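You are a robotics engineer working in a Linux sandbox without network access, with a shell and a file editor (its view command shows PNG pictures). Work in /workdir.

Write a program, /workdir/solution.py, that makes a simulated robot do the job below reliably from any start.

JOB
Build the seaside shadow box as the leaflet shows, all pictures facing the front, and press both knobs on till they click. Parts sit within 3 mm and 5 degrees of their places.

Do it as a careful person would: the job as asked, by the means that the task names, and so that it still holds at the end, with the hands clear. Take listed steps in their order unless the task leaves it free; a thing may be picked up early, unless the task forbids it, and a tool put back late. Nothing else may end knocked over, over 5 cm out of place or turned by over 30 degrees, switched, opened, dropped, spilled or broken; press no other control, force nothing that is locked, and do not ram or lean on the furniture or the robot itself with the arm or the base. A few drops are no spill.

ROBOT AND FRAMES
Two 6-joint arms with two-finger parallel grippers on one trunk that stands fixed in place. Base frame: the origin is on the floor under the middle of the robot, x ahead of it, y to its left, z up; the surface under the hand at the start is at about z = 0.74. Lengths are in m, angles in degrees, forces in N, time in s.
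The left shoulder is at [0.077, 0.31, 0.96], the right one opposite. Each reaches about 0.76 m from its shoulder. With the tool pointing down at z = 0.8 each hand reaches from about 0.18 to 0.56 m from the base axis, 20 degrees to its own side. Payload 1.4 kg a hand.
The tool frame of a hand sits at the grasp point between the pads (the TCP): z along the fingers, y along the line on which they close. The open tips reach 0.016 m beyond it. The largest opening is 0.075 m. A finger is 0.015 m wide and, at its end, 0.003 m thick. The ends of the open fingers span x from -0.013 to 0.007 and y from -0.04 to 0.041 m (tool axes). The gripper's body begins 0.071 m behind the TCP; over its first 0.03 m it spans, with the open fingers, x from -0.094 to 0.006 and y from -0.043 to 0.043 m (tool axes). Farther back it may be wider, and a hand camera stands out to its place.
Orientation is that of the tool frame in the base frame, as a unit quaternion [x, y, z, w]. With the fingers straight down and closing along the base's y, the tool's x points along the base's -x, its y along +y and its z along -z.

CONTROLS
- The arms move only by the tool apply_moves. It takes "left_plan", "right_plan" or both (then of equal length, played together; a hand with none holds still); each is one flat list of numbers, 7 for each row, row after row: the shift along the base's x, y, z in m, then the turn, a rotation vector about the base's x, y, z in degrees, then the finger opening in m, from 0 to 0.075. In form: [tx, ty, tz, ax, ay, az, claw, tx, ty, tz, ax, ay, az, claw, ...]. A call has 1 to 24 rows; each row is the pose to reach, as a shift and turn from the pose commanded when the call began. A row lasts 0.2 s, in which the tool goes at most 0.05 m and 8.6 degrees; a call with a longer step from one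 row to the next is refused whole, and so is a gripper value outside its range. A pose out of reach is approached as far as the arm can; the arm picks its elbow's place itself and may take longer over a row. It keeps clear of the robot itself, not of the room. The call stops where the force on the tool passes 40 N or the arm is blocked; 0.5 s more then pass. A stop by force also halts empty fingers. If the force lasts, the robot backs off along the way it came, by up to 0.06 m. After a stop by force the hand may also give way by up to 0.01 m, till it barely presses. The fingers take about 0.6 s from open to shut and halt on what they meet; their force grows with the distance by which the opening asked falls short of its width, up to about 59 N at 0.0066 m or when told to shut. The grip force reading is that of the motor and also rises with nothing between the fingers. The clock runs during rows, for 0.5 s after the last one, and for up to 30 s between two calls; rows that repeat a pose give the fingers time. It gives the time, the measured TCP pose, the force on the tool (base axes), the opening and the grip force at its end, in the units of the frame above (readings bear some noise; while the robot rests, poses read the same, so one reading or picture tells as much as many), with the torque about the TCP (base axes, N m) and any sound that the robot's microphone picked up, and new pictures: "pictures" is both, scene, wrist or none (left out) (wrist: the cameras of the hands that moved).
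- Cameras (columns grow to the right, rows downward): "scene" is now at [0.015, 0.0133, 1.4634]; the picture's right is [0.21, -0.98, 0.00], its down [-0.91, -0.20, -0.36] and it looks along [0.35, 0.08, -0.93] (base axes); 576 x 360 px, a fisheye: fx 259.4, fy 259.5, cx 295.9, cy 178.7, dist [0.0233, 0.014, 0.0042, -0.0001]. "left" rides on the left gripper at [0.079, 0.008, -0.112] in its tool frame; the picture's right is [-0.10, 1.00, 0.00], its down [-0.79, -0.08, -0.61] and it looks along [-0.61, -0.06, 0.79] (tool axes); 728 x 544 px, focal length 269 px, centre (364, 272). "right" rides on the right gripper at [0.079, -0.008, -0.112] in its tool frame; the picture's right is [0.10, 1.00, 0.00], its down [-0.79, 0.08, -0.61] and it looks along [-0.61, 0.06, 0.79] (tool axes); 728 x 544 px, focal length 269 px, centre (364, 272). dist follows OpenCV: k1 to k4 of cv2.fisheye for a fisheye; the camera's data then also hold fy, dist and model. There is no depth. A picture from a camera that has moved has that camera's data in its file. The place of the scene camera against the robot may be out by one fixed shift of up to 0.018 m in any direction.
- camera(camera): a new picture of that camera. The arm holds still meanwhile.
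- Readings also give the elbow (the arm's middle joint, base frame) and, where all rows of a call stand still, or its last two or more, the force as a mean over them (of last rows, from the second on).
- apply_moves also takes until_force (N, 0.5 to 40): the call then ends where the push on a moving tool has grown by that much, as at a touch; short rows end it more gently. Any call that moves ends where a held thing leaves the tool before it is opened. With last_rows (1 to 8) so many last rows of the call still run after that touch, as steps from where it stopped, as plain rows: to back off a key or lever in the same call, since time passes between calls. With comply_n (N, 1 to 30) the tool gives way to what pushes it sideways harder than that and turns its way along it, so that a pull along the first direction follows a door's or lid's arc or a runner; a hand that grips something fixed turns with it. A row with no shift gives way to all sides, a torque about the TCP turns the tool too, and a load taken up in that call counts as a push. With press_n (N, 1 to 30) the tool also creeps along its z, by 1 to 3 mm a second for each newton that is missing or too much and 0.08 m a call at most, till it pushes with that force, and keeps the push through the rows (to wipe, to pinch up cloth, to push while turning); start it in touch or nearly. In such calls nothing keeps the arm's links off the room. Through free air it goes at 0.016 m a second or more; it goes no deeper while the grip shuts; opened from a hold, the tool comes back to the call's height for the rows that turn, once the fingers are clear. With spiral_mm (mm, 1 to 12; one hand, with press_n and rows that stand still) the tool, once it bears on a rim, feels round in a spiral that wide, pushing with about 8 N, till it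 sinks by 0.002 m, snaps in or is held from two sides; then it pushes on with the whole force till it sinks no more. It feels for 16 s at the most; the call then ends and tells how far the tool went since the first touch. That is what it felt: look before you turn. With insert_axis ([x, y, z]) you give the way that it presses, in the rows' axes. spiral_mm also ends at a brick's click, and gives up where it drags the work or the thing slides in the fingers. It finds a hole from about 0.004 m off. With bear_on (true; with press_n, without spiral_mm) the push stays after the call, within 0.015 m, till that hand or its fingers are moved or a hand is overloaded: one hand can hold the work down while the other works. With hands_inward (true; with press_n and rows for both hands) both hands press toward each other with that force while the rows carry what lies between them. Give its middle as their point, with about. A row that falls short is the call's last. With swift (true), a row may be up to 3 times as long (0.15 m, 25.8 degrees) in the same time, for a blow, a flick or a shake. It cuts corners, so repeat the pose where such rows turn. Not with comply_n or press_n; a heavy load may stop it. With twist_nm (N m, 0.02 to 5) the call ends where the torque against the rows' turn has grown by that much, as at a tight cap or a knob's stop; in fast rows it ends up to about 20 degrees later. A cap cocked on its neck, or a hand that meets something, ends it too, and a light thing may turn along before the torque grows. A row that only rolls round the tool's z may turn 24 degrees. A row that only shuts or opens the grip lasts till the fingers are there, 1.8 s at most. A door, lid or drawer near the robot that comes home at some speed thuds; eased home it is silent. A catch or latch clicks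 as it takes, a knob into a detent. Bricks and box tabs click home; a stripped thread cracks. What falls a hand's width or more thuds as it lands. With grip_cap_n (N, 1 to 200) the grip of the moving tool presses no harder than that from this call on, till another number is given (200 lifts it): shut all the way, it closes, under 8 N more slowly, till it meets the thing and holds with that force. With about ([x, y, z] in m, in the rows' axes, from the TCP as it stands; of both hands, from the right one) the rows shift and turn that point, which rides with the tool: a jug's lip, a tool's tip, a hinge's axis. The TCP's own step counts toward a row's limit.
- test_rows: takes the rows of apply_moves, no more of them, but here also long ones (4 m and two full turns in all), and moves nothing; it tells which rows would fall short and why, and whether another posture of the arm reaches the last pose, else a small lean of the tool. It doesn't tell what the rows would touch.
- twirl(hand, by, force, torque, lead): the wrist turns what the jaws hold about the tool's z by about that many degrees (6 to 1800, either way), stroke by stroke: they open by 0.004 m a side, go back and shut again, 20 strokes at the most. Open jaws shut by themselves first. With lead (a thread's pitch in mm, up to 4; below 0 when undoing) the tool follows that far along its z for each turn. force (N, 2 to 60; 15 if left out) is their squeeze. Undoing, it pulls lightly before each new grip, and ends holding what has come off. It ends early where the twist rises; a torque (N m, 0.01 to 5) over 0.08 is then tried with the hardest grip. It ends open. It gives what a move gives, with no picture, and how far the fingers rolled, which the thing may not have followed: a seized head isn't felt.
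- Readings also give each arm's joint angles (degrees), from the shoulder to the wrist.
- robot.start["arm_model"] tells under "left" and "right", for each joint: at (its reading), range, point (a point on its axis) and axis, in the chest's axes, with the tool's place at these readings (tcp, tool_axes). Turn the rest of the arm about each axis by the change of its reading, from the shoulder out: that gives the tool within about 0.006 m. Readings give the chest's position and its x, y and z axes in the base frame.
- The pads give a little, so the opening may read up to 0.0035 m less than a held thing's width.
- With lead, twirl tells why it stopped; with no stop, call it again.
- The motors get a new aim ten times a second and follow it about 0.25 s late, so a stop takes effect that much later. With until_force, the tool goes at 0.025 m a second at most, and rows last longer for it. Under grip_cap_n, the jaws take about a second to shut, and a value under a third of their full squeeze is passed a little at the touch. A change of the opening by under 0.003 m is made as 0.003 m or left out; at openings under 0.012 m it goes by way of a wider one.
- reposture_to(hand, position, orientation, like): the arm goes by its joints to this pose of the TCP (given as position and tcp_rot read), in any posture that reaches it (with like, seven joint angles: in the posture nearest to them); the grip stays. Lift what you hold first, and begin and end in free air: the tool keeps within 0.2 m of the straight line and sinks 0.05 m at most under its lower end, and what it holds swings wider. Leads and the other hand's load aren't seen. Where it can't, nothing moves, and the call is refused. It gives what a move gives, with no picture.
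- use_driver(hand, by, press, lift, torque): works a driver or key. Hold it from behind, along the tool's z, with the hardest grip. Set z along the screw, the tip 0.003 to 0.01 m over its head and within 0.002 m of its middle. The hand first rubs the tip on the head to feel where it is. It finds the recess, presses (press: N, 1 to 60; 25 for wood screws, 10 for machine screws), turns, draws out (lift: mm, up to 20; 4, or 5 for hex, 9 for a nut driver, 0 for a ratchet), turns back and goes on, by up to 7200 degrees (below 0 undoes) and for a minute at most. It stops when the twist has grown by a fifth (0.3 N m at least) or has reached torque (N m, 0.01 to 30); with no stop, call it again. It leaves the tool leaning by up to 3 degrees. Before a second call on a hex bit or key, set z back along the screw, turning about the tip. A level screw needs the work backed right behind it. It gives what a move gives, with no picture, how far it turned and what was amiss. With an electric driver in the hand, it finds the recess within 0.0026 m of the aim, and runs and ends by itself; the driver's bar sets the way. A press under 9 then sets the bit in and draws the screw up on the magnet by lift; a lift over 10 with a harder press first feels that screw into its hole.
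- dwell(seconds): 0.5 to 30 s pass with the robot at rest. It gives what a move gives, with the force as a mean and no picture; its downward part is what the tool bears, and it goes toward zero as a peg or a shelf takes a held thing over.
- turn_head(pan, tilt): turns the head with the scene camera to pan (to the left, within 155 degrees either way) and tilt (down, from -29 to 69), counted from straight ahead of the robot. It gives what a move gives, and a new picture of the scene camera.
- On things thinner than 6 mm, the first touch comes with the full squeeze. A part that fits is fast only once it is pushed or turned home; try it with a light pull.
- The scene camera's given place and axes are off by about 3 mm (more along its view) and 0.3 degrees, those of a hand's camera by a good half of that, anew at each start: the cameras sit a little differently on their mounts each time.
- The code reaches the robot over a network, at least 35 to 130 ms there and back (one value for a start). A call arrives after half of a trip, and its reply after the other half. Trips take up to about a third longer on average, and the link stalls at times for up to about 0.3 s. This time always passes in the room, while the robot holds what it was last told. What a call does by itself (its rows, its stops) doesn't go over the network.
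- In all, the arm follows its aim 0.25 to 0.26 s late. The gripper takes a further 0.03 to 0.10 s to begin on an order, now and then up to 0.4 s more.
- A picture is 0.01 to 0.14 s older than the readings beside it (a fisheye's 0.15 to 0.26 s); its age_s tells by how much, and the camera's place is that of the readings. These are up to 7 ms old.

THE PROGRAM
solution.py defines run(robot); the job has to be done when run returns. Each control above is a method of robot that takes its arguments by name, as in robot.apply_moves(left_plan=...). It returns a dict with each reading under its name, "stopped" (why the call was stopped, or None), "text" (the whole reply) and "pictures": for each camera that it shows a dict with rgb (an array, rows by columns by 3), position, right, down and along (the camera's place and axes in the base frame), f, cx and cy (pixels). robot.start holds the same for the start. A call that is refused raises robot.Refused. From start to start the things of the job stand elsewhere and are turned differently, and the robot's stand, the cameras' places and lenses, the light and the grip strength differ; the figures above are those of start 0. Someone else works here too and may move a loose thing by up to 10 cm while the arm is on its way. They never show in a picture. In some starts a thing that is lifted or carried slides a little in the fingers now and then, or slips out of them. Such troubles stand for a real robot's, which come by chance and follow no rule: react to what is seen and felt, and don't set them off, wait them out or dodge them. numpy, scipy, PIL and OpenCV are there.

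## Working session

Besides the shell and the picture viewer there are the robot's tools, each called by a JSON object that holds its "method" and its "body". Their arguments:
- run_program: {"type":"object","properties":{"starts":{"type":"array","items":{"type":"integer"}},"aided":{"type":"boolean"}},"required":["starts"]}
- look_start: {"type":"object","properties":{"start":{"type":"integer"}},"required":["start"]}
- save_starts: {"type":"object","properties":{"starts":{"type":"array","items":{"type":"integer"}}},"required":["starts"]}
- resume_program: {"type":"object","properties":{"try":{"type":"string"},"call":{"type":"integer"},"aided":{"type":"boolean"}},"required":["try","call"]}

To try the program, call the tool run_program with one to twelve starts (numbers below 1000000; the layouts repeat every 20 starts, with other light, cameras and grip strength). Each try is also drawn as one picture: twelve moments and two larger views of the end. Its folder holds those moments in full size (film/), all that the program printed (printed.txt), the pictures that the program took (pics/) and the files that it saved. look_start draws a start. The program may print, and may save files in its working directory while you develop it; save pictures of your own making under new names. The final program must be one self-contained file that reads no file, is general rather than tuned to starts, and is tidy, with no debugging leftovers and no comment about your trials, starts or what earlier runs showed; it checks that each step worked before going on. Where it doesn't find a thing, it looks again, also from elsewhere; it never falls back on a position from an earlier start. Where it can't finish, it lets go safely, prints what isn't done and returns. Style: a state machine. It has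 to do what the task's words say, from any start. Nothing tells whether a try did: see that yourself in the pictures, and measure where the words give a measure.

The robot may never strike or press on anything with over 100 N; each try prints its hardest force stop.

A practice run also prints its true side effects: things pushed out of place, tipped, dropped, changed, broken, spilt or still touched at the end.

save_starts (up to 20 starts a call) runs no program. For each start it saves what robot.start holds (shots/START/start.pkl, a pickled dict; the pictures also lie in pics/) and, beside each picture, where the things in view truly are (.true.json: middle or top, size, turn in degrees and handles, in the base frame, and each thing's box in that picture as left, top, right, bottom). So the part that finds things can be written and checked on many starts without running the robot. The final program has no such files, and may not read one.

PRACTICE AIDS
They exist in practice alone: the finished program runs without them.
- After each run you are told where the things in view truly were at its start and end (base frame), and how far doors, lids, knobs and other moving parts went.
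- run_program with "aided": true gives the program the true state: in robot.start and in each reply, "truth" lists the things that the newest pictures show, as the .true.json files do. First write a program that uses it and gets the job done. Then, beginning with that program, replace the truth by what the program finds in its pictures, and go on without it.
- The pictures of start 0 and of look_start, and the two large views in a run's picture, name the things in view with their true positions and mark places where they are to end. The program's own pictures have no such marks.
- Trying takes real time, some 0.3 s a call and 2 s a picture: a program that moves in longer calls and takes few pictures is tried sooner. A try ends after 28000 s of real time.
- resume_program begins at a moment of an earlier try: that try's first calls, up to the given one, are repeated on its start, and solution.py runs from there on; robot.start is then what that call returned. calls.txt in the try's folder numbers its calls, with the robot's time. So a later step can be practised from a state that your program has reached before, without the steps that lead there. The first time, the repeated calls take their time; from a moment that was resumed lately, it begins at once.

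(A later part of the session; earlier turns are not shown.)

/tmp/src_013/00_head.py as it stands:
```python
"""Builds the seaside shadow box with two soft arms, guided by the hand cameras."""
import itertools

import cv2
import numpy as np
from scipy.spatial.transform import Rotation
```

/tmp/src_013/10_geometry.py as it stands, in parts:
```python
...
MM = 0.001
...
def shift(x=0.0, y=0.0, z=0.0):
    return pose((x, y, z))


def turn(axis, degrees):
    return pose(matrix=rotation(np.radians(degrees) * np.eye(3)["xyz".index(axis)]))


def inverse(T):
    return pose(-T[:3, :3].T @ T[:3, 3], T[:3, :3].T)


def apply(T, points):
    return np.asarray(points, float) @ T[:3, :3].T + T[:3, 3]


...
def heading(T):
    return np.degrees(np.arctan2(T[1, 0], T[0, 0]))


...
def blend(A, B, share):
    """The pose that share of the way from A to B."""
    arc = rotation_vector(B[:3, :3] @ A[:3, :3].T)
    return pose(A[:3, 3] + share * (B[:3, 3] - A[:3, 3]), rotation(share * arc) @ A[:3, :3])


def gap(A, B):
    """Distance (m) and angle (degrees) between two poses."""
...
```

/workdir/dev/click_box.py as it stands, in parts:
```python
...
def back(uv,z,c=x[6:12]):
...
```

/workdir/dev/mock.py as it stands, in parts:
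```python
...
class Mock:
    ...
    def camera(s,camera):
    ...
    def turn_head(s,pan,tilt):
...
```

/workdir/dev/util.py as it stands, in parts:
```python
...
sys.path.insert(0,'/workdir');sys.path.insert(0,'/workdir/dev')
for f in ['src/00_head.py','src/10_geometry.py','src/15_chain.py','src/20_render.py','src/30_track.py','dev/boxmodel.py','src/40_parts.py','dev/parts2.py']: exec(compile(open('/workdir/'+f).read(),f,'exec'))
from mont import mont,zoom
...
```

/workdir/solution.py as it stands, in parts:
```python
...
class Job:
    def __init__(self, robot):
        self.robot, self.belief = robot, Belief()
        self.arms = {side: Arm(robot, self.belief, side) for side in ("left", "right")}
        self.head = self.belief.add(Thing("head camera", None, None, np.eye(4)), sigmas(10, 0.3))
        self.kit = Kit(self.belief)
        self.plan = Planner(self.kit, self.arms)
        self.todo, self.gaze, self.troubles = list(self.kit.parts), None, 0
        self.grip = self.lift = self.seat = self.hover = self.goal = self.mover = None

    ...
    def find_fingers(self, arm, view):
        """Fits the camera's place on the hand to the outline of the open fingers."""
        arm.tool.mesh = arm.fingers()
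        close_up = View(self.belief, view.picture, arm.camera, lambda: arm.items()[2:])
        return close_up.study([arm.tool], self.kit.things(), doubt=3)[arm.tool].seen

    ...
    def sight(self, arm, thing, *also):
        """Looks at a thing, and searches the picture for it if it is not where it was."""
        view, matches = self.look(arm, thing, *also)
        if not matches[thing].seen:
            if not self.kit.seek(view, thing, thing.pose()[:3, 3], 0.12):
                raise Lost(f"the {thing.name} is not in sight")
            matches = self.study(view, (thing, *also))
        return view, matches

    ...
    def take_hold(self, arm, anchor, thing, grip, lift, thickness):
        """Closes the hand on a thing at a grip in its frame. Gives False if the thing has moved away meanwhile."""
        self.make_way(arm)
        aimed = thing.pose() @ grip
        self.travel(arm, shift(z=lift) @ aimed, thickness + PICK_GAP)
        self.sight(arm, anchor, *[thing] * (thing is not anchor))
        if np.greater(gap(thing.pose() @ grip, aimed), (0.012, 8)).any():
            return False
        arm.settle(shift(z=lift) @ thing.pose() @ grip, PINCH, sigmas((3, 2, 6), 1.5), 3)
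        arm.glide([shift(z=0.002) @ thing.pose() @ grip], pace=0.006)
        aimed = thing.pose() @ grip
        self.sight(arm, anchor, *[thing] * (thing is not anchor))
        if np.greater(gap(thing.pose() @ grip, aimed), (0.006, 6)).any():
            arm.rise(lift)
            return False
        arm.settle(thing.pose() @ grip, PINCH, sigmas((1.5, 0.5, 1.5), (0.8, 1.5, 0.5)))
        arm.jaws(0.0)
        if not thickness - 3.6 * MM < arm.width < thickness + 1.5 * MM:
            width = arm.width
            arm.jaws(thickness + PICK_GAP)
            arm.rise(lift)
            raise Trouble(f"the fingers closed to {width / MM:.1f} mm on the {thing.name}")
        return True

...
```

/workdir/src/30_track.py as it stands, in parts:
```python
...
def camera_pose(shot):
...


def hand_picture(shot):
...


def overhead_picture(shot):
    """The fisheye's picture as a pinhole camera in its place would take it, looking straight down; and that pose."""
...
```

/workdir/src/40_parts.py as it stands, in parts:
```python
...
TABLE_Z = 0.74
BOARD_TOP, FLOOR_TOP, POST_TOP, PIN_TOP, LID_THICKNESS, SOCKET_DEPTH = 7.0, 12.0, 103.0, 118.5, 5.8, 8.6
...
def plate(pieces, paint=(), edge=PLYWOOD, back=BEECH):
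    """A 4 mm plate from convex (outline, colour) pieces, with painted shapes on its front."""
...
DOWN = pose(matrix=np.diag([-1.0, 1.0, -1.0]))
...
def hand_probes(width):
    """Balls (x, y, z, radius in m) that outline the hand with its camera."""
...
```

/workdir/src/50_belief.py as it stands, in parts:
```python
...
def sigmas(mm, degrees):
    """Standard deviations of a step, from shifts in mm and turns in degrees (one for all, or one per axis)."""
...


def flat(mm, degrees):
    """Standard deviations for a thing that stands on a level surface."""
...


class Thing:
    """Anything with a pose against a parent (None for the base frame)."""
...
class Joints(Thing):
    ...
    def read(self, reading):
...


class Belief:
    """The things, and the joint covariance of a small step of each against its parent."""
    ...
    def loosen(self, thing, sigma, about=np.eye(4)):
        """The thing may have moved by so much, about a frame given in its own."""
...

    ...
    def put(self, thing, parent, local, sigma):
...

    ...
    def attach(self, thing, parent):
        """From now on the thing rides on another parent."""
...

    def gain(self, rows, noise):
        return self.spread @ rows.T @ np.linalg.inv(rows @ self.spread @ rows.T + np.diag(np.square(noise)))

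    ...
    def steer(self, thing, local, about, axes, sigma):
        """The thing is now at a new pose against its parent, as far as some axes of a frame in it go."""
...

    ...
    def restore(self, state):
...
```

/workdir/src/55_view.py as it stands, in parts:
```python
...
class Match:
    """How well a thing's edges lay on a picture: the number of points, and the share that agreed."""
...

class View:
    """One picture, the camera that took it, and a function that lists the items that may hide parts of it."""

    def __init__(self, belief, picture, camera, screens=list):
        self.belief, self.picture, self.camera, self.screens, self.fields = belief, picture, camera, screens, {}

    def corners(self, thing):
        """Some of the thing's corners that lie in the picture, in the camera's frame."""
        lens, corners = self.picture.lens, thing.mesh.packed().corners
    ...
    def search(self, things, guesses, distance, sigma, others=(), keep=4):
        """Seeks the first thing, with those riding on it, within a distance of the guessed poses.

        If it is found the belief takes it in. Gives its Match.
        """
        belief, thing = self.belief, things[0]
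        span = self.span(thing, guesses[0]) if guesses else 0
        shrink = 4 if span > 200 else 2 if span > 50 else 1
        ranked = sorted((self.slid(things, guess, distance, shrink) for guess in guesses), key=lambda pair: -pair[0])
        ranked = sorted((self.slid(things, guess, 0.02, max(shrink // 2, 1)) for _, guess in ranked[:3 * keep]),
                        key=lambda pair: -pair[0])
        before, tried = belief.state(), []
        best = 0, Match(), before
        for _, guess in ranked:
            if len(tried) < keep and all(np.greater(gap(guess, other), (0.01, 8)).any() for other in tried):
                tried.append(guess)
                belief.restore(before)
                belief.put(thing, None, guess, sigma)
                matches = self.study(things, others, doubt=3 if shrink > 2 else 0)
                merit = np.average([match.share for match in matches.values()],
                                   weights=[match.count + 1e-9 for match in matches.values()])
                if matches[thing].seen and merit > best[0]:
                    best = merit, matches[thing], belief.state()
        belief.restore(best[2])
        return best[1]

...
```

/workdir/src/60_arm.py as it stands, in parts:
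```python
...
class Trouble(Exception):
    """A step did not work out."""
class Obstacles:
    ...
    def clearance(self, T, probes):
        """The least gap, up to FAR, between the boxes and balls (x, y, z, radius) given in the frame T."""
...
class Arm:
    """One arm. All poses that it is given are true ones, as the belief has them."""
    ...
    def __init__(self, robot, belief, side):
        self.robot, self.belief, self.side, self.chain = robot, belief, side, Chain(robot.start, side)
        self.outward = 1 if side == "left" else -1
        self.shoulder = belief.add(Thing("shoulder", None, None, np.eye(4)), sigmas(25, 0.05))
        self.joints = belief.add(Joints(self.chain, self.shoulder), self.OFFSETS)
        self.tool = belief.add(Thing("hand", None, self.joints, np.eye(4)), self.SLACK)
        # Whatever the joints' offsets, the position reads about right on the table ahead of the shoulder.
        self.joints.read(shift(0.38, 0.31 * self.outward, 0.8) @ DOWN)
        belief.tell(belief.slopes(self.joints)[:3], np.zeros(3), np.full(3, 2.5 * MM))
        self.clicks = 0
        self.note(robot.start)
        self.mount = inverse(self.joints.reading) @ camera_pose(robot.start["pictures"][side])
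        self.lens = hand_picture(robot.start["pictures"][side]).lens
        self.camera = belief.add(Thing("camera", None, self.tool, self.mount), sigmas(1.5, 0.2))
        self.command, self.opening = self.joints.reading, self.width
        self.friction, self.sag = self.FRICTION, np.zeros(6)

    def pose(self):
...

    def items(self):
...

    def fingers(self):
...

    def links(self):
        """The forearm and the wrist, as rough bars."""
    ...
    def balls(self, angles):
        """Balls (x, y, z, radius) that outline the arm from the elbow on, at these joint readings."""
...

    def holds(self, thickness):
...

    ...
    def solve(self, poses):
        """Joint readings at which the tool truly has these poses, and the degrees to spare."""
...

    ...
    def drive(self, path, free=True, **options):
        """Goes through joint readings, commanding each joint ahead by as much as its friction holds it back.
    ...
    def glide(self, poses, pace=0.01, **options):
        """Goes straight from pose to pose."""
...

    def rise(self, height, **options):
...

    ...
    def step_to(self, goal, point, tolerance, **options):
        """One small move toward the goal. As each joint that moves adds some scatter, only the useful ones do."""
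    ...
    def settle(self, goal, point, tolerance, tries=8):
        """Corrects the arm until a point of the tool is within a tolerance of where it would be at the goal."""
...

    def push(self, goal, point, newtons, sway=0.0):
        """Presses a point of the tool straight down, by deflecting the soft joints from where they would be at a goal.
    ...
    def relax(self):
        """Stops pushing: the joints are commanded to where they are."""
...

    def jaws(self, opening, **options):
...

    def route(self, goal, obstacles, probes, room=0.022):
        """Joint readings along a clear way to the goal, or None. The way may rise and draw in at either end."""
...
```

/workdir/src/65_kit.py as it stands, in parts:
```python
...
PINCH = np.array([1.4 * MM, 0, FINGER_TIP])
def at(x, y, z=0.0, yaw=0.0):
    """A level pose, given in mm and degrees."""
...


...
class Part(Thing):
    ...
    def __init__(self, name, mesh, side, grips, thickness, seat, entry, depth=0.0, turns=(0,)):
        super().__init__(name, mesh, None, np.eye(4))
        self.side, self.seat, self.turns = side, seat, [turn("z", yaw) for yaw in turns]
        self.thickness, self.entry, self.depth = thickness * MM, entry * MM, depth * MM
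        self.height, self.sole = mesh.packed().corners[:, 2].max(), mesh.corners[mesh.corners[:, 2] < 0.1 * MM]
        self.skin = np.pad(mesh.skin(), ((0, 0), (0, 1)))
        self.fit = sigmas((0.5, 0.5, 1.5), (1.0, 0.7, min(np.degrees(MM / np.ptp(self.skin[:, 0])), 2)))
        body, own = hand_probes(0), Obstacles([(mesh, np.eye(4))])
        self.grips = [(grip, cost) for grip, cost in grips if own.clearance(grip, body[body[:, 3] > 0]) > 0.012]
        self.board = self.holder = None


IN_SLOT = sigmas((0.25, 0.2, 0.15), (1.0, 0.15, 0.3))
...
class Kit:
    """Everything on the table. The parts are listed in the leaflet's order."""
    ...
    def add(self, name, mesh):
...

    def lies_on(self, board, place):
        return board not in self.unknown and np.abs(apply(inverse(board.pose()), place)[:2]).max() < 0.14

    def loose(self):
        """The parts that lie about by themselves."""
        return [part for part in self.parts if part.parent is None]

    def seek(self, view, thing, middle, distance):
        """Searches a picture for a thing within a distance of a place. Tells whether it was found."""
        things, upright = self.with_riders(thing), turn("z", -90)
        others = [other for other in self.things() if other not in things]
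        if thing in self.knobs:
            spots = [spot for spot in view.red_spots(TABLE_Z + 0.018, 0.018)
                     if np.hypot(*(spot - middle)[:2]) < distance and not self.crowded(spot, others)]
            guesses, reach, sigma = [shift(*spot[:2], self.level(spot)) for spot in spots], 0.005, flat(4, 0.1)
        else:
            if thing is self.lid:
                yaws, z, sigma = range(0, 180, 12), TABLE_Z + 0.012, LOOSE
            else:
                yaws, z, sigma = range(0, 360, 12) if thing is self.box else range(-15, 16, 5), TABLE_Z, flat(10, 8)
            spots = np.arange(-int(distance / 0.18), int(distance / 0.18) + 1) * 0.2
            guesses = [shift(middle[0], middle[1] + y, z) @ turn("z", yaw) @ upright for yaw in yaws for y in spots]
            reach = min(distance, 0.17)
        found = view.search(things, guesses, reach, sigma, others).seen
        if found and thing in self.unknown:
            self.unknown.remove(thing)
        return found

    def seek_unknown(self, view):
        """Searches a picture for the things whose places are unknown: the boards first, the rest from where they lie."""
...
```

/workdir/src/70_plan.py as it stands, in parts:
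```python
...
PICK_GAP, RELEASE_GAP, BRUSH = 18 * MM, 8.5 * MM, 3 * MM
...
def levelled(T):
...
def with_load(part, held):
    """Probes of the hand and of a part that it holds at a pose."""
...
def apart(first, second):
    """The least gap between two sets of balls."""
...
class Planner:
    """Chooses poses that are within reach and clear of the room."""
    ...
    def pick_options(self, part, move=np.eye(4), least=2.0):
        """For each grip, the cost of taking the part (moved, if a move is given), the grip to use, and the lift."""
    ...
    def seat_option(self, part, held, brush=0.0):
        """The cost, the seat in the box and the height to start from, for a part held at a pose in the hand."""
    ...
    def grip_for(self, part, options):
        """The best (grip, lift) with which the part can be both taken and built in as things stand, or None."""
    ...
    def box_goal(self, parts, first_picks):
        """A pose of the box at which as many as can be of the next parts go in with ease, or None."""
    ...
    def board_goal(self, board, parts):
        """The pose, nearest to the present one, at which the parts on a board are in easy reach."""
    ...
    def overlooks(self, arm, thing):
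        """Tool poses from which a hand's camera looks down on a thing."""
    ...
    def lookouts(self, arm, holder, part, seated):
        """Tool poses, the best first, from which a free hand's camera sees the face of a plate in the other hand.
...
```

```bash
cd /workdir && for s in 0 1 2 3 4 5 6 7; do echo "== $s"; grep -E "TROUBLE|END|TEXT" runs/013_start$s/log.txt | cut -c1-220 | head -12; done; grep -n -A45 "STATE insert front knob" runs/013_start0/log.txt | cut -c1-230 | head -70
```

```text
== 0
 562 1041    TEXT ['heard: snap']
 600 1134    TEXT ['heard: snap']
 602 1142    TEXT ['stopped in row 7 (right hand): the arm was blocked; the commanded pose is now the measured one']
 602 1142 TROUBLE the right arm was stopped: stopped in row 7 (right hand): the arm was blocked; the commanded pose is now the measured one
 605 1159 TROUBLE the box is not in sight
 608 1179 TROUBLE the box is not in sight
 611 1198 TROUBLE the box is not in sight
 611 1198 END todo ['back knob']
== 1
 237  445 TROUBLE the wave does not go in
 537 1019 TROUBLE the box is not in sight
 540 1031 TROUBLE the box is not in sight
 543 1041 TROUBLE the box is not in sight
 543 1041 END todo ['left side panel', 'right side panel', 'sky', 'pane', 'top frame', 'front knob', 'back knob']
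== 2
 446  763 TROUBLE the box is not in sight
 449  775 TROUBLE the box is not in sight
 452  786 TROUBLE the box is not in sight
 455  798 TROUBLE the box is not in sight
 455  798 END todo ['right side panel', 'sky', 'pane', 'top frame', 'front knob', 'back knob']
== 3
 154  255 TROUBLE the boat cannot be brought to its seat
 155  258 TROUBLE the boat cannot be brought to its seat
 156  260 TROUBLE the boat cannot be brought to its seat
 157  262 TROUBLE the boat cannot be brought to its seat
 157  262 END todo ['boat', 'wave', 'pier', 'lighthouse', 'big wheel', 'left side panel', 'right side panel', 'sky', 'pane', 'top frame', 'front knob', 'back knob']
== 4
 527  976 TROUBLE the sky does not go in
 603 1093 TROUBLE the box is not in sight
 606 1105 TROUBLE the box is not in sight
 609 1117 TROUBLE the box is not in sight
 609 1117 END todo ['sky', 'pane', 'top frame', 'front knob', 'back knob']
== 5
 463  953    TEXT ['heard: snap']
 494 1026    TEXT ['heard: snap']
 502 1049 END todo []
== 6
 320  609 TROUBLE the cutout board is not in sight
 477  888 TROUBLE the left side panel does not go in
 672 1212 TROUBLE the sky does not go in
 778 1342 TROUBLE the sky does not go in
 778 1342 END todo ['sky', 'pane', 'top frame', 'front knob', 'back knob']
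== 7
 566 1058    TEXT ['heard: snap']
 599 1126    TEXT ['heard: snap']
 607 1154 END todo []
499: 536 1003 STATE insert front knob 
500- 537 1004   settle 1 (-1.5 1.1 -7.3)(0.1 -0.4 0.1) -> (-0.7 0.5 0.6)(0.3 -0.2 0.0)
501- 538 1005   glide (-0.3 -0.7 0.3)(-0.0 -0.2 0.0) w16.8 F(0.4 -1.1 0.5) T(0.03 0.02 0.04)
502- 538 1005   settle 0 (-0.3 -0.8 -1.7)(-0.0 -0.2 0.0) -> (-0.3 -0.8 -1.7)(-0.0 -0.2 0.0)
503- 539 1006   look#106 box 500:0.89 d1.1 (0.2 -0.2 -0.0)(-0.0 0.0 -0.0) err(1 12 1) y2.1 t0/0 | front knob 81:1.00 d0.5 (0.0 0.0 -0.1)(-0.2 0.0 0.0) err(5 10 -1) y13.2 t0/0 
504- 541 1009   settle 2 (-0.4 -1.3 -2.7)(0.0 -0.4 -0.0) -> (-0.5 0.1 -0.8)(0.5 -0.4 0.4)
505- 542 1010    down (-1.9 -0.5 9.3)(0.1 -0.4 0.6) F(0.8 -0.6 0.4) T(0.03 0.04 0.00)
506- 543 1011    down (-1.2 0.4 8.0)(-0.1 -0.7 0.3) F(-3.0 -1.0 3.1) T(-0.01 -0.07 0.01)
507- 544 1013    down (-1.5 -0.2 7.9)(-0.1 -0.7 0.2) F(-0.5 -0.4 5.3) T(0.03 -0.02 0.04)
508- 545 1014    down (-1.4 0.4 7.8)(0.3 0.4 0.2) F(1.0 0.2 5.3) T(-0.02 -0.02 -0.01)
509- 546 1016    down (-1.6 -0.1 7.8)(0.0 -0.2 0.3) F(-2.6 -1.6 5.9) T(0.00 -0.07 -0.03)
510- 547 1017   look#107 box 500:0.86 d2.9 (0.2 -0.2 -0.3)(0.0 0.1 -0.2) err(2 12 1) y2.0 t0/0 | front knob 83:0.99 d0.7 (-0.1 -0.0 0.0)(-0.1 0.3 -0.1) err(6 10 -1) y12.4 t0/1 BAD:sky 37:0.24
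511- 547 1017   lower False (-2.1 0.2 8.3)(-0.2 0.1 0.4)
512- 548 1019   glide (-0.6 -0.2 1.1)(0.1 0.1 0.1) w16.8 F(0.6 1.4 -0.5) T(0.02 -0.01 0.03)
513- 549 1020   glide (0.1 1.1 1.3)(0.0 -0.0 -0.3) w16.8 F(3.7 1.1 -1.1) T(-0.02 0.01 -0.02)
514- 550 1021   settle 1 (0.1 1.1 -0.7)(0.0 -0.0 -0.3) -> (-1.0 0.4 -0.8)(-0.0 0.0 0.8)
515- 551 1022   look#108 box 500:0.86 d1.2 (-0.2 -1.3 -0.1)(-0.0 0.0 -0.2) err(2 12 1) y2.1 t0/0 | front knob 82:0.98 d0.5 (-0.0 -0.0 -0.1)(-0.2 0.2 -0.0) err(5 10 -1) y13.3 t0/1 
516- 555 1026   settle 4 (0.1 -0.3 -1.9)(-0.1 -0.4 0.7) -> (-0.4 0.2 -0.5)(-0.1 0.0 0.1)
517- 556 1028    down (-0.1 0.8 8.2)(-0.2 -0.4 0.2) F(-4.0 -1.3 0.4) T(-0.04 -0.06 -0.03)
518- 557 1029    down (0.5 -0.3 2.3)(-0.6 -1.1 0.5) F(0.0 -0.8 1.3) T(-0.03 -0.01 -0.03)
519- 558 1031    down (0.4 0.2 0.6)(-0.8 -1.4 1.0) F(-1.5 -0.4 3.7) T(-0.06 -0.06 0.03)
520- 559 1033    down (-0.2 -0.1 0.6)(-0.1 0.3 0.0) F(0.5 0.5 1.2) T(-0.06 0.01 0.00)
521- 560 1034   look#109 box 500:0.86 d3.2 (0.4 0.5 -0.2)(0.1 -0.0 0.0) err(2 12 1) y2.0 t0/0 | front knob 81:0.99 d0.7 (0.1 0.2 -0.0)(0.5 -0.3 0.0) err(6 11 -0) y13.1 t1/1 
522- 560 1034   lower True (-0.2 1.0 0.8)(0.5 0.1 0.1)
523- 560 1034 STATE press front knob 
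524- 561 1038   push 8 (-1.1 -1.1 -0.8) h0.0 F(-0.1 -0.3 8.8) T(0.01 -0.09 -0.02)
525- 562 1041    TEXT ['heard: snap']
526- 562 1041   push 16 (-0.9 -0.3 -1.1) h-1.1 F(-0.9 -0.7 17.0) T(0.07 -0.15 -0.01)
527- 563 1045   push 24 (-2.1 -1.1 -2.8) h-3.9 F(0.2 -1.0 23.9) T(0.16 -0.22 0.01)
528- 564 1048   push 32 (-0.8 -0.5 -2.1) h-6.0 F(-0.4 -1.3 32.5) T(0.22 -0.25 -0.02)
529- 565 1053   push 1 (3.7 1.9 5.3) h-0.8 F(-0.1 0.0 3.9) T(0.03 -0.03 0.00)
530- 565 1053 STATE release front knob 
531- 566 1056   jaws 26.7 (-1.2 -2.9 3.5)(0.6 -0.5 -0.1) F(-0.8 -0.2 1.9) T(0.06 -0.05 -0.02)
532- 567 1059   glide (0.3 -1.1 -1.5)(-0.0 -0.2 -0.1) w26.7 F(0.6 -0.6 -1.4) T(0.04 -0.01 -0.01)
533- 568 1060   look#110 box 500:0.90 d3.1 (-0.2 0.6 -0.5)(0.1 -0.0 0.2) err(1 11 1) y2.1 t0/0 | front knob 136:1.00 d3.0 (0.1 0.4 -0.9)(-0.6 -0.1 0.2) err(6 11 -1) y13.1 t0/0 
534- 568 1060 STATE pick back knob x0 lean0 yaw-150
535- 570 1068   travel right (0.318 -0.471 0.796) (-0.8 -0.6 2.4)(0.1 -0.3 0.0) q (-28 28 116 40 90 -58) off (2.1 -1.0 0.8 -3.5 0.2 1.4) w35.7
536- 571 1069   look#111 back knob 142:1.00 d2.8 (-0.5 -0.5 0.8)(-0.7 0.5 -0.2) err(16 9 -1) y-65.0 t0/0 
537- 571 1069   settle 0 (-0.5 -0.4 3.0)(-0.3 0.4 -0.2) -> (-0.5 -0.4 3.0)(-0.3 0.4 -0.2)
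538- 572 1070   glide (-1.4 0.1 0.3)(0.0 -0.0 0.1) w35.7 F(-0.1 -0.4 0.8) T(0.06 0.01 0.01)
539- 573 1072   look#112 back knob 156:0.98 d1.1 (0.4 0.8 0.2)(-0.2 0.1 0.2) err(16 9 -1) y-65.0 t0/0 
540- 574 1073   settle 1 (0.0 0.6 -1.9)(-0.0 0.1 0.3) -> (0.7 0.1 -0.3)(-0.2 0.0 0.1)
541- 575 1075   jaws 16.8 (0.2 0.0 -0.0)(0.0 0.0 0.0) F(-0.6 0.0 1.1) T(0.04 -0.03 0.04)
542- 576 1077   glide (-0.8 -0.3 0.9)(-0.1 -0.1 -0.0) w16.8 F(0.9 1.2 -1.3) T(0.00 -0.04 0.01)
543- 577 1078   look#113 back knob 82:1.00 d0.9 (-0.0 0.0 -0.0)(0.2 0.2 -0.1) err(16 9 -0) y-65.1 t1/0 
544- 577 1078 STATE carry back knob in hand (-1.0 -0.1 0.3)(-0.3 0.1 0.1)
```

```bash
cd /workdir && for s in 0 1 2 3 4 5 6 7; do echo "== $s"; grep -E "STATE insert|lower " runs/013_start$s/log.txt | awk '{ if ($3=="STATE") printf "\n%s %s:", $5, $6; else printf " %s", substr($4,1,1)}' | tr '\n' ';'; echo; done; python3 - <<'E'
import json
print(open('/workdir/runs/013_start0/printed.txt').read()[-1500:])
E
ls runs/013_start0 | head -20
```

```text
== 0
;surf : F F T;beach huts: F T;boat : T;wave : F T;pier : T;lighthouse : T;big wheel: F T;left side: T;right side: T;sky : T;pane : T;top frame: T;front knob: F T;back knob: T
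== 1
;surf : T;beach huts: T;boat : T;wave : F F F F F F;wave : F F F F T;pier : T;lighthouse : F T;big wheel: F T;left side: F F
== 2
;surf : T;beach huts: F T;boat : T;wave : T;pier : F T;lighthouse : F T;big wheel: T;left side: F F F T;right side: F
== 3
;surf : F F F F T;beach huts: T
== 4
;surf : T;beach huts: T;boat : T;wave : T;pier : T;lighthouse : T;big wheel: T;left side: F T;right side: F F T;sky : F F F F F F;sky : F F
== 5
;surf : T;beach huts: T;boat : T;wave : T;pier : T;lighthouse : T;big wheel: T;left side: T;right side: T;sky : T;pane : T;top frame: T;front knob: T;back knob: T
== 6
;surf : F F F T;beach huts: F T;boat : T;wave : T;pier : T;lighthouse : T;big wheel: T;left side: F F F F F F;left side: T;right side: T;sky : F F F F F F;sky : F F F F F F
== 7
;surf : F T;beach huts: T;boat : T;wave : T;pier : T;lighthouse : T;big wheel: T;left side: T;right side: F F F F F T;sky : T;pane : T;top frame: F T;front knob: T;back knob: T
Trouble: the right arm was stopped: stopped in row 7 (right hand): the arm was blocked; the commanded pose is now the measured one
Trouble: the box is not in sight
Trouble: the box is not in sight
Trouble: the box is not in sight
left: 1 real 1198 s

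calls.txt
film
film.png
log.txt
pics
printed.txt
snaps.pkl
solution.py
```

```bash
cd /workdir && cat > src/72_fitting.py <<'E'
# ---------------------------------------------------------------------------
# Lowering a held part into a slot or onto pins
# ---------------------------------------------------------------------------
class Fitting:
    """A held part's way down to a seat on a base. It meets the base at the height entry and starts at hover."""
    # Presses, each as newtons down and newtons of sway, for a part that is caught at the mouth or farther in.
    AT_MOUTH = ((2, 0.6), (2, 1.3), (3, 2.0), (4, 2.4))
    INSIDE = (None, (3, 0.0), (5, 1.0), (8, 1.5), (11, 1.5))
    MOUTH, GIVE = 4.5 * MM, 0.25 * MM

    def __init__(self, arm, part, base, seat, entry, hover):
        self.arm, self.part, self.base, self.seat, self.entry, self.hover = arm, part, base, seat, entry, hover

    def aim(self, height, offset=(0, 0)):
        """The tool's pose that holds the part that high above the seat, and so many mm beside it."""
        return shift(z=height) @ self.base.pose() @ self.seat @ at(*offset) @ inverse(self.part.local)

    def foot(self):
        return self.part.local[:3, 3]

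    def errors(self):
        """How far each corner of the part's sole is from its place."""
        return apply(inverse(self.base.pose() @ self.seat) @ self.part.pose(), self.part.sole) - self.part.sole

    def height(self):
        return self.errors()[:, 2].mean()

    def astray(self):
        return np.abs(self.errors()[:, :2]).max()

    def engaged(self):
        return self.errors()[:, 2].max() < self.entry - self.MOUTH and self.astray() < 3.5 * MM

    def seated(self):
        return self.height() < 2 * MM and self.astray() < 3.5 * MM

    def approach(self):
        """Brings the part to just above the mouth, from below or from above."""
        arm, near = self.arm, self.entry + 5 * MM
        if self.height() < near:
            arm.rise(near + 2 * MM - self.errors()[:, 2].min(), pace=0.005)
        else:
            arm.settle(self.aim(self.hover), self.foot(), sigmas((2, 2, 6), 1.5), 3)
            arm.glide([self.aim(near)], pace=0.006)

    def enter(self, offset):
        """Lines the part up finely and sets it into the mouth."""
        self.arm.settle(self.aim(self.entry + 3 * MM, offset), self.foot(), self.part.tolerance, 6)
        self.arm.step_to(self.aim(self.entry - 3 * MM, offset), self.foot(), self.part.tolerance, free=False)

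    def lower(self, offset):
        """Lowers the part step by step. Where it catches it is pressed, gently at first, and worked about."""
        lowest, stalls = self.height(), 0
        while lowest > 0.5 * MM and self.astray() < 5 * MM:
            inside = lowest < self.entry - self.MOUTH
            presses = self.INSIDE[:2 if lowest < 2.5 * MM else None] if inside else self.AT_MOUTH
            if stalls >= len(presses):
                break
            if presses[stalls]:
                self.arm.push(self.aim(lowest, (0, 0) if inside else offset), self.foot(), *presses[stalls])
                reached = self.height() + self.GIVE * presses[stalls][0]
            else:
                goal = self.aim(lowest - (0.015 if lowest > 0.018 else 0.006))
                self.arm.step_to(goal, self.foot(), self.part.tolerance * (1, 1, 0.5, 1, 1, 1), free=False)
                reached = self.height()
            lowest, stalls = (reached, 0) if reached < lowest - 1.5 * MM else (lowest, stalls + 1)
        self.arm.relax()


E
cat > src/75_crew.py <<'E'
# ---------------------------------------------------------------------------
# Both arms together: looking at things, getting to them, taking hold of them
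# ---------------------------------------------------------------------------
class Crew:
    def __init__(self, robot):
        self.robot, self.belief = robot, Belief()
        self.arms = {side: Arm(robot, self.belief, side) for side in ("left", "right")}
        self.head = self.belief.add(Thing("head camera", None, None, np.eye(4)), sigmas(10, 0.3))
        self.kit = Kit(self.belief)
        self.plan = Planner(self.kit, self.arms)

    def other(self, arm):
        return next(other for other in self.arms.values() if other is not arm)

    def load(self, arm):
        return next((part for part in self.kit.parts if part.parent is arm.tool), None)

    def screens(self):
        return [item for arm in self.arms.values() for item in arm.items() + arm.links()]

    def snap(self, arm):
        """A new view from a hand's camera."""
        shot = self.robot.camera(camera=arm.side)["pictures"][arm.side]
        arm.joints.read(camera_pose(shot) @ inverse(arm.mount))
        return View(self.belief, hand_picture(shot), arm.camera, self.screens)

    def overview(self, pan, tilt):
        """A new view from the scene camera."""
        picture, place = overhead_picture(self.robot.turn_head(pan=pan, tilt=tilt)["pictures"]["scene"])
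        self.belief.put(self.head, None, place, sigmas(10, 0.3))
        return View(self.belief, picture, self.head)

    def study(self, view, anchor, without=None):
        """Fits the belief to the things that stand on the table, the anchor first. Gives each one's Match."""
        things = self.kit.things()
        aside = [thing for thing in things if thing in (without, self.kit.leaflet, *map(self.load, self.arms.values()))]
        return view.study([anchor] + [thing for thing in things if thing not in (anchor, *aside)], aside)

    def locate(self, view, anchor, without=None):
        """Studies a hand camera's view and tells whether the anchor is in it.

        If things match poorly, the hand may be farther off than was thought, or the anchor may have been moved.
        """
        before = self.belief.state()
        best = 0, before
        for attempt in range(3):
            self.belief.restore(before)
            if attempt == 1:
                self.belief.loosen(view.camera.parent, sigmas(5, 1.5))
            if attempt == 2 and not self.kit.seek(view, anchor, anchor.pose()[:3, 3], 0.12):
                break
            matches = self.study(view, anchor, without)
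            merit = matches[anchor].seen * (matches[anchor].share + overall(matches) - 0.1 * attempt)
            best = max(best, (merit, self.belief.state()), key=lambda option: option[0])
            if matches[anchor].clear and overall(matches) >= 0.5:
                break
        self.belief.restore(best[1])
        return best[0] > 0

    def spot(self, view, part):
        """Fits one part to a view, and gives its Match. A part that lies loose is searched for if it has been moved."""
        others = [thing for thing in self.kit.things() if thing is not part]
        if part.parent is None:
            self.belief.loosen(part, flat(1.5, 0.1 if part in self.kit.knobs else 1))
            match = view.study([part], others, axis=np.array([0, 0, 1.0]))[part]
            if not match.clear and self.kit.seek(view, part, part.pose()[:3, 3], 0.12):
                match = view.study([part], others)[part]
            return match
        edge_on = part.upright and part.parent is view.camera.parent
        return view.study([part], others, 0 if edge_on else None, part.pose()[:3, 1])[part]

    def sight(self, arm, thing):
        """Looks at a thing, or at what it stands in, and makes sure that it is there."""
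        view, base = self.snap(arm), thing.parent or thing
        if base in self.kit.parts:
            self.locate(view, self.kit.nearest(base.pose()[:3, 3]), base)
            found = self.spot(view, base).seen
        else:
            found = self.locate(view, base)
        if not found:
            raise Trouble(f"the {thing.name} is not in sight")
        return view

    def find_fingers(self, arm, view):
        """Fits the camera's place on the hand to the outline of the open fingers."""
        arm.tool.mesh = arm.fingers()
        close_up = View(self.belief, view.picture, arm.camera, lambda: arm.items()[2:])
        return close_up.study([arm.tool], self.kit.things(), doubt=3)[arm.tool].seen

    def reach(self, arm, goal, opening=None):
        """Takes a hand to a pose if there is a way that is clear of the room and of the other arm. Tells whether."""
        part, other = self.load(arm), self.other(arm)
        if np.less(gap(arm.pose(), goal), (0.001, 0.3)).all() and opening in (None, arm.opening):
            return True
        probes = with_load(part, part.local) if part else hand_probes(max(arm.opening, opening or 0))
        path, company = arm.route(goal, self.plan.obstacles(arm, [part]), probes), other.balls(other.joints.angles)
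        room = min(0.04, apart(arm.balls(arm.joints.angles), company) - 0.005)
        if path is None or any(apart(arm.balls(angles), company) < room for angles in path):
            return False
        arm.drive(path, opening=opening, rest=2)
        return True

    def visit(self, arm, goals):
        """Takes a hand to the first of some poses that it can reach. Tells whether there was one."""
        return any(self.reach(arm, goal) for goal in itertools.islice(goals, 6))

    def parked(self, arm):
        return gap(arm.pose(), arm.berth)[0] < 0.04

    def park(self, *arms):
        """Draws arms back beside their shoulders, where they are out of the way."""
        for arm in arms * 2:
            if not self.parked(arm):
                self.reach(arm, arm.berth)
        if not all(map(self.parked, arms)):
            raise Trouble("there is no clear way back for the hands")

    def travel(self, arm, goal, opening=None):
        """Takes a hand to a pose; the other arm is parked if it is in the way."""
        if not self.reach(arm, goal, opening):
            self.park(self.other(arm))
            if not self.reach(arm, goal, opening):
                raise Trouble(f"there is no clear way for the {arm.side} hand")

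    def take_hold(self, arm, thing, grip, lift, thickness):
        """Closes the hand on a thing at a grip in its frame. Gives False if the thing has moved away meanwhile."""
        aimed = thing.pose() @ grip
        self.travel(arm, shift(z=lift) @ aimed, thickness + PICK_GAP)
        self.sight(arm, thing)
        if np.greater(gap(thing.pose() @ grip, aimed), (0.012, 8)).any():
            return False
        arm.settle(shift(z=lift) @ thing.pose() @ grip, PINCH, sigmas((3, 2, 6), 1.5), 3)
        aimed = thing.pose() @ grip
        arm.glide([shift(z=0.002) @ aimed], pace=0.006)
        self.sight(arm, thing)
        if np.greater(gap(thing.pose() @ grip, aimed), (0.006, 6)).any():
            arm.rise(lift)
            return False
        arm.settle(thing.pose() @ grip, PINCH, sigmas((1.5, 0.7, 1.5), (1.0, 1.5, 0.7)), 6)
        arm.jaws(0.0)
        if not arm.holds(thickness):
            raise Trouble(f"the fingers closed to {arm.width / MM:.1f} mm on the {thing.name}")
        return True

    def loosen_in_hand(self, part, mm, degrees):
        """The held part may have slid in the fingers by so much, along and about the tool's axes."""
        self.belief.loosen(part, sigmas(mm, degrees), inverse(part.local) @ shift(*PINCH))

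    def post_watcher(self, fitting):
        """Brings the free hand's camera to where it sees the face of the held plate. Tells whether it does."""
        watcher = self.other(fitting.arm)
        posts = iter(self.plan.lookouts(watcher, fitting.arm, fitting.part, fitting.aim(0)))
        for _ in range(3):
            if self.visit(watcher, posts):
                view = self.snap(watcher)
                if self.locate(view, fitting.base) and self.spot(view, fitting.part).seen:
                    return True
        return False

    def check(self, fitting, eyes):
        """Looks at a part and its base with the cameras of some arms. Gives the part's Match in each picture."""
        matches = []
        for arm in eyes:
            view = self.snap(arm)
            if self.locate(view, fitting.base, fitting.part):
                matches.append(self.spot(view, fitting.part))
        if not matches:
            raise Trouble(f"the {fitting.base.name} is not in sight")
        return matches


E
cat > src/80_job.py <<'E'
# ---------------------------------------------------------------------------
# The job, as a state machine: each state does one step and returns the next
# ---------------------------------------------------------------------------
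class Job(Crew):
    GAZES = ((0, 58), (15, 62), (-15, 62), (0, 48))
    PECKS = ((0, 0), (0, 0), (0, 1.2), (0, -1.2), (1.5, 0), (-1.5, 0))
    MOST_STATES, MOST_TROUBLES = 60, 5

    def __init__(self, robot):
        super().__init__(robot)
        self.todo, self.borrowed, self.eyes = list(self.kit.parts), {}, []
        self.states = self.troubles = self.clicks = 0
        self.grip = self.lift = self.fitting = self.mover = self.goal = None

    def run(self):
        state = self.survey
        while state is not None:
            self.states += 1
            try:
                state = state()
            except (Trouble, self.robot.Refused) as trouble:
                print(f"Trouble: {trouble}.")
                self.troubles += 1
                state = self.recover if self.troubles <= self.MOST_TROUBLES + 2 else self.give_up

    def survey(self):
        """Finds everything with the scene camera; what stays hidden is sought with the hands' cameras."""
        kit = self.kit
        self.park(*self.arms.values())
        for gaze in self.GAZES:
            view = self.overview(*gaze)
            known = [thing for thing in kit.things() if thing.parent is None and thing is not kit.leaflet]
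            if known and gaze == self.GAZES[0]:
                for thing in known:
                    self.belief.loosen(thing, flat(2, 0.1 if thing in kit.knobs else 1))
                matches = self.study(view, known[0])
                kit.unknown += [thing for thing in known if not matches[thing].seen]
            kit.seek_unknown(view)
            if not kit.unknown:
                return self.choose if self.plan.homes else self.calibrate
        raise Trouble("not in sight: " + ", ".join(thing.name for thing in kit.unknown))

    def calibrate(self):
        """Each hand looks at its board and at the box, which tells how its joints are off."""
        boards = self.kit.boards
        for arm in reversed(self.arms.values()):
            self.park(self.other(arm))
            for thing in (boards[arm.side], self.kit.box):
                if self.visit(arm, self.plan.overlooks(arm, thing)):
                    self.find_fingers(arm, self.sight(arm, thing))
        self.plan.homes = {board: board.pose() for board in boards.values()}
        return self.choose

    def choose(self):
        """Decides whether the next part can be built in, or the box or its board has to be moved first."""
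        if self.troubles > self.MOST_TROUBLES or self.states > self.MOST_STATES:
            return self.give_up
        if not self.todo:
            return self.tidy
        part, plan = self.todo[0], self.plan
        options = plan.pick_options(part)
        costs = [option[0] for option in options]
        if np.isinf(min(costs)):
            self.mover = self.kit.nearest(part.pose()[:3, 3])
            if not self.kit.lies_on(self.mover, part.pose()[:3, 3]):
                raise Trouble(f"the {part.name} cannot be reached")
            self.goal = plan.board_goal(self.mover, [other for other in self.todo if other.parent is self.mover] or [part])
            return self.drag
        if self.load(self.arms[part.side]):
            if np.isfinite(plan.seat_option(part, part.local, BRUSH)[0]):
                return self.carry
        elif choice := plan.grip_for(part, options):
            self.grip, self.lift = choice
            return self.pick
        self.mover, self.goal = self.kit.box, plan.box_goal(self.todo, costs)
        if self.goal is not None:
            return self.drag
        if self.load(self.arms[part.side]):
            return self.put_back
        raise Trouble(f"there is no place for the box at which the {part.name} goes in")

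    def drag(self):
        """Slides the box or a board over the table toward its goal."""
        thing, belief = self.mover, self.belief
        passengers = [part for part in self.kit.loose() if self.kit.lies_on(thing, part.pose()[:3, 3])]
        if thing is not self.kit.box:
            self.borrowed.setdefault(thing, thing.pose())
        with belief.riding(passengers, thing):
            haul = self.plan.haul(thing, self.plan.track(thing, self.goal))
            if haul is None:
                raise Trouble(f"the {thing.name} cannot be gripped")
            arm, grip, thickness, count = haul
            self.park(self.other(arm))
            if not self.take_hold(arm, thing, grip, 0.035, thickness):
                return self.choose
            track, held = self.plan.track(thing, self.goal)[:count], inverse(thing.pose()) @ arm.pose()
            try:
                arm.glide([shift(z=-2 * MM) @ T @ held for T in track], pace=0.008, rest=2, free=False)
                lag = blend(np.eye(4), track[-1] @ inverse(levelled(arm.pose() @ inverse(held))), 0.8)
                if arm.solve(lag @ track[-1] @ held)[1] > 1:
                    arm.glide([shift(z=-2 * MM) @ lag @ track[-1] @ held], pace=0.004, rest=2, free=False)
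                arm.relax()
            finally:
                belief.put(thing, None, levelled(arm.pose() @ inverse(held)), flat(6, 4))
        arm.jaws(thickness + PICK_GAP)
        arm.rise(0.035)
        self.sight(arm, thing)
        return self.choose

    def pick(self):
        """Takes the next part and lifts it clear. One that already stands in its seat is only pressed home."""
        part, kit = self.todo[0], self.kit
        arm, base = self.arms[part.side], part.parent
        if not self.take_hold(arm, part, self.grip, self.lift, part.thickness):
            return self.choose
        if base is None:
            part.board = kit.nearest(part.pose()[:3, 3])
            part.holder = inverse(part.board.pose()) @ part.pose()
        self.belief.attach(part, arm.tool)
        self.loosen_in_hand(part, (0.3, 3, 0.3), (3, 0.5, 3))
        centred = sigmas(0.15, (2, 0, 3) if part in kit.knobs else (1, 0, 0.2))
        self.belief.steer(part, inverse(self.grip), inverse(part.local) @ shift(*PINCH), slice(1, 6, 2), centred)
        self.clicks = arm.clicks
        if base is kit.box:
            self.eyes = [arm]
            return self.insert
        arm.rise(part.depth + 0.018, pace=0.004)
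        self.belief.loosen(part.board, flat(1, 0.5))
        self.check_grip(arm, part)
        return self.choose

    def check_grip(self, arm, part):
        if not arm.holds(part.thickness):
            raise Trouble(f"the {part.name} has slipped out of the fingers")

    def carry(self):
        """Brings the part above its seat."""
        part = self.todo[0]
        arm = self.arms[part.side]
        _, seat, hover = self.plan.seat_option(part, part.local, BRUSH)
        fitting = self.fitting = Fitting(arm, part, self.kit.box, seat, part.entry, hover)
        heights = np.arange(hover, (PIN_TOP + 14) * MM - seat[2, 3], 0.005)
        fitting.hover = max([z for z in heights if arm.solve(fitting.aim(z))[1] > 4], default=hover)
        if self.hover_over(fitting) and np.isfinite(self.plan.seat_option(part, part.local, BRUSH)[0]):
            return self.insert
        return self.choose

    def put_back(self):
        """Brings the part above the place from which it was taken."""
        part = self.todo[0]
        self.fitting = Fitting(self.arms[part.side], part, part.board, part.holder, part.depth, part.depth + 0.03)
        return self.insert if self.hover_over(self.fitting) or self.hover_over(self.fitting) else self.give_up

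    def hover_over(self, fitting):
        """Takes the part to where its way down starts, and sees how it is held. Tells whether that place still holds."""
        arm, part = fitting.arm, fitting.part
        aimed = fitting.aim(fitting.hover)
        self.travel(arm, shift(z=0.004) @ aimed)
        self.check_grip(arm, part)
        self.sight(arm, fitting.base)
        if np.greater(gap(fitting.aim(fitting.hover), aimed), (0.015, 6)).any():
            return False
        self.loosen_in_hand(part, (1.5, 0.05, 4), (0.3, 4, 0.1))
        self.eyes = [self.other(arm), arm]
        if not (part.upright and self.post_watcher(fitting)):
            self.eyes = [arm]
            self.park(self.other(arm))
            self.check(fitting, self.eyes)
        return np.less(gap(fitting.aim(fitting.hover), aimed), (0.015, 6)).all()

    def insert(self):
        """Lines the part up just above its socket, grooves or pins, and lowers it home."""
        fitting = self.fitting
        arm, part = fitting.arm, fitting.part
        for offset in self.PECKS:
            if not fitting.engaged():
                fitting.approach()
                for _ in range(3):
                    arm.settle(fitting.aim(fitting.entry + 4 * MM), fitting.foot(), 2.5 * part.tolerance, 3)
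                    error = fitting.errors()
                    self.check_grip(arm, part)
                    self.check(fitting, self.eyes)
                    if np.abs(fitting.errors() - error).max() < 3 * MM:
                        break
                fitting.enter(offset)
            fitting.lower(offset)
            self.check_grip(arm, part)
            self.belief.loosen(fitting.base, flat(1, 0.5))
            self.loosen_in_hand(part, (0.5, 0.1, 0.5), (0.7, 1.5, 0.2))
            self.check(fitting, self.eyes)
            if fitting.seated():
                return self.press if part in self.kit.knobs and fitting.base is self.kit.box else self.release
        if fitting.engaged():
            return self.release
        raise Trouble(f"the {part.name} does not go in")

    def press(self):
        """Presses a knob on until it clicks."""
        arm, start = self.fitting.arm, self.fitting.arm.pose()
        for newtons, sway in ((8, 0), (13, 0), (18, 0), (22, 1.5), (26, 0)):
            if arm.clicks == self.clicks:
                arm.push(start, self.fitting.foot(), newtons, sway)
        arm.push(start, self.fitting.foot(), 1)
        arm.relax()
        if arm.clicks == self.clicks:
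            raise Trouble(f"the {self.fitting.part.name} does not click")
        return self.release

    def release(self):
        """Lets go of the part and draws back."""
        fitting = self.fitting
        arm, part, height = fitting.arm, fitting.part, max(fitting.height(), 0)
        arm.jaws(part.thickness + RELEASE_GAP)
        self.belief.put(part, fitting.base, shift(z=height / 2) @ fitting.seat,
                        sigmas((0.5, 0.5, 1.5 + height / MM / 2), (1.5, 1, 0.7)))
        self.belief.loosen(fitting.base, flat(1, 0.5))
        arm.rise(max(self.lift, fitting.hover if fitting.entry < 0.02 else 0), pace=0.006)
        return self.inspect

    def inspect(self):
        """Checks that the part sits in its place."""
        fitting = self.fitting
        part, matches = fitting.part, self.check(fitting, self.eyes)
        if any(match.missing for match in matches) and not any(match.clear for match in matches):
            self.belief.loosen(part, sigmas((1, 1, 10), (2, 3, 1)))
            matches = self.check(fitting, self.eyes)
            if all(match.missing for match in matches):
                raise Trouble(f"the {part.name} is not seen in its place")
        if fitting.base is not self.kit.box:
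            if not part.upright:
                self.belief.attach(part, None)
        elif np.less(gap(part.local, fitting.seat), (2.5 * MM, 4.5)).all():
            self.belief.put(part, fitting.base, fitting.seat, IN_SLOT)
            self.todo.remove(part)
            self.states = self.troubles = 0
        else:
            raise Trouble(f"the {part.name} does not sit right")
        return self.choose

    def tidy(self):
        """Pushes back a board that was pulled far from its place, and draws the hands away."""
        for board, home in self.borrowed.items():
            if gap(board.pose(), home)[0] > 0.035:
                self.mover, self.goal = board, home
                return self.drag
        self.park(*self.arms.values())
        print("The shadow box is built, and both knobs have clicked.")

    def recover(self):
        """Gets the hands clear after a step went wrong, so that the table can be looked over anew."""
        spent = self.troubles > self.MOST_TROUBLES
        for arm in self.arms.values():
            part = self.load(arm)
            arm.jaws(arm.opening)
            if part and arm.holds(part.thickness):
                if self.fitting and self.fitting.part is part and self.fitting.engaged():
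                    return self.give_up if spent else self.insert
            elif arm.opening == 0:
                if part:
                    self.belief.attach(part, None)
                    self.kit.unknown.append(part)
                arm.jaws(min(arm.width + 0.012, 0.075))
            if not self.parked(arm):
                self.back_off(arm)
        return self.put_back if spent and any(map(self.load, self.arms.values())) else self.survey

    def back_off(self, arm):
        """Raises a hand straight up, as far as it can reach, till it is clear of what is round it."""
        part = self.load(arm)
        probes, obstacles = with_load(part, part.local) if part else hand_probes(arm.opening), self.plan.obstacles(arm, [part])
        for height in np.arange(0, 0.12, 0.01):
            higher = shift(z=height + 0.01) @ arm.pose()
            if obstacles.clearance(shift(z=height) @ arm.pose(), probes) > 0.02 or arm.solve(higher)[1] < 1:
                break
        if height:
            arm.rise(height, pace=0.005)

    def give_up(self):
        """Lets go, draws the hands away, and tells what is not done."""
        for arm in self.arms.values():
            with contextlib.suppress(Trouble, self.robot.Refused):
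                if arm.opening == 0:
                    arm.jaws(min(arm.width + 0.012, 0.075))
                    for part in filter(None, [self.load(arm)]):
                        self.belief.attach(part, None)
                self.back_off(arm)
        with contextlib.suppress(Trouble, self.robot.Refused):
            self.park(*self.arms.values())
        print("Not done: " + (", ".join(part.name for part in self.todo) or "pushing the board back") + ".")


def run(robot):
    Job(robot).run()
E
python3 - <<'E'
import re
def sub(f,a,b,n=1):
    s=open(f).read();assert a in s,(f,a);open(f,'w').write(s.replace(a,b) if n==0 else s.replace(a,b,n))
sub('src/00_head.py','import itertools','import contextlib\nimport itertools')
sub('src/50_belief.py','''    def gain(self''','''    @contextlib.contextmanager
    def riding(self, things, carrier):
        """For a while, some loose things ride on a carrier."""
        for thing in things:
            self.attach(thing, carrier)
        try:
            yield
        finally:
            for thing in things:
                self.attach(thing, None)

    def gain(self''')
sub('src/55_view.py','''class View:''','''def overall(matches):
    """The share of all the matched things' points that agreed."""
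    return np.average([match.share for match in matches.values()], weights=[match.count + 1e-9 for match in matches.values()])


class View:''')
sub('src/55_view.py','''                merit = np.average([match.share for match in matches.values()],
                                   weights=[match.count + 1e-9 for match in matches.values()])
                if matches[thing].seen and merit > best[0]:
                    best = merit, matches[thing], belief.state()''','''                if matches[thing].seen and overall(matches) > best[0]:
                    best = overall(matches), matches[thing], belief.state()''')
sub('src/60_arm.py','''        self.shoulder = belief''','''        self.berth = shift(0.186, 0.48 * self.outward, 0.99) @ turn("z", 55 * self.outward) @ DOWN
        self.shoulder = belief''')
sub('src/65_kit.py','self.fit = ','self.tolerance = ')
sub('src/65_kit.py','''        self.board = self.holder = None
''','''        self.upright, self.board, self.holder = depth > 0, None, None
''')
sub('src/65_kit.py','''    def lies_on(self, board, place):
        return board not in self.unknown and np.abs(apply(inverse(board.pose()), place)[:2]).max() < 0.14
''','''    def lies_on(self, board, place):
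        known = board in self.boards.values() and board not in self.unknown
        return known and np.abs(apply(inverse(board.pose()), place)[:2]).max() < 0.14

    def nearest(self, place):
        """The box or board that is nearest to a place."""
        return min((self.box, *self.boards.values()),
                   key=lambda thing: (not self.lies_on(thing, place), np.linalg.norm(thing.pose()[:3, 3] - place)))
''')
sub('src/65_kit.py','''            else:
                yaws, z, sigma = range(0, 360, 12) if thing is self.box else range(-15, 16, 5), TABLE_Z, flat(10, 8)
''','''            else:
                yaws, z, sigma = range(0, 360, 12) if thing is self.box else range(-15, 16, 5), TABLE_Z, flat(10, 8)
                if thing is self.box and thing not in self.unknown:
                    yaws = heading(thing.pose()) + 90 + np.arange(-48, 49, 8)
''')
sub('src/65_kit.py','''return [part for part in self.parts if part.parent is None]''','''return [part for part in self.parts if part.parent is None and part not in self.unknown]''')
E
grep -n "self.homes" src/70_plan.py
```

```text
89:        self.kit, self.arms, self.seatings, self.homes = kit, arms, {}, {}
94:        if self.homes:
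95:            items.append((NEIGHBOURS, self.homes[self.kit.boards["right"]]))
103:        front = np.mean([apply(home, (0, -0.14, 0))[0] for home in self.homes.values()]) - 0.02
```

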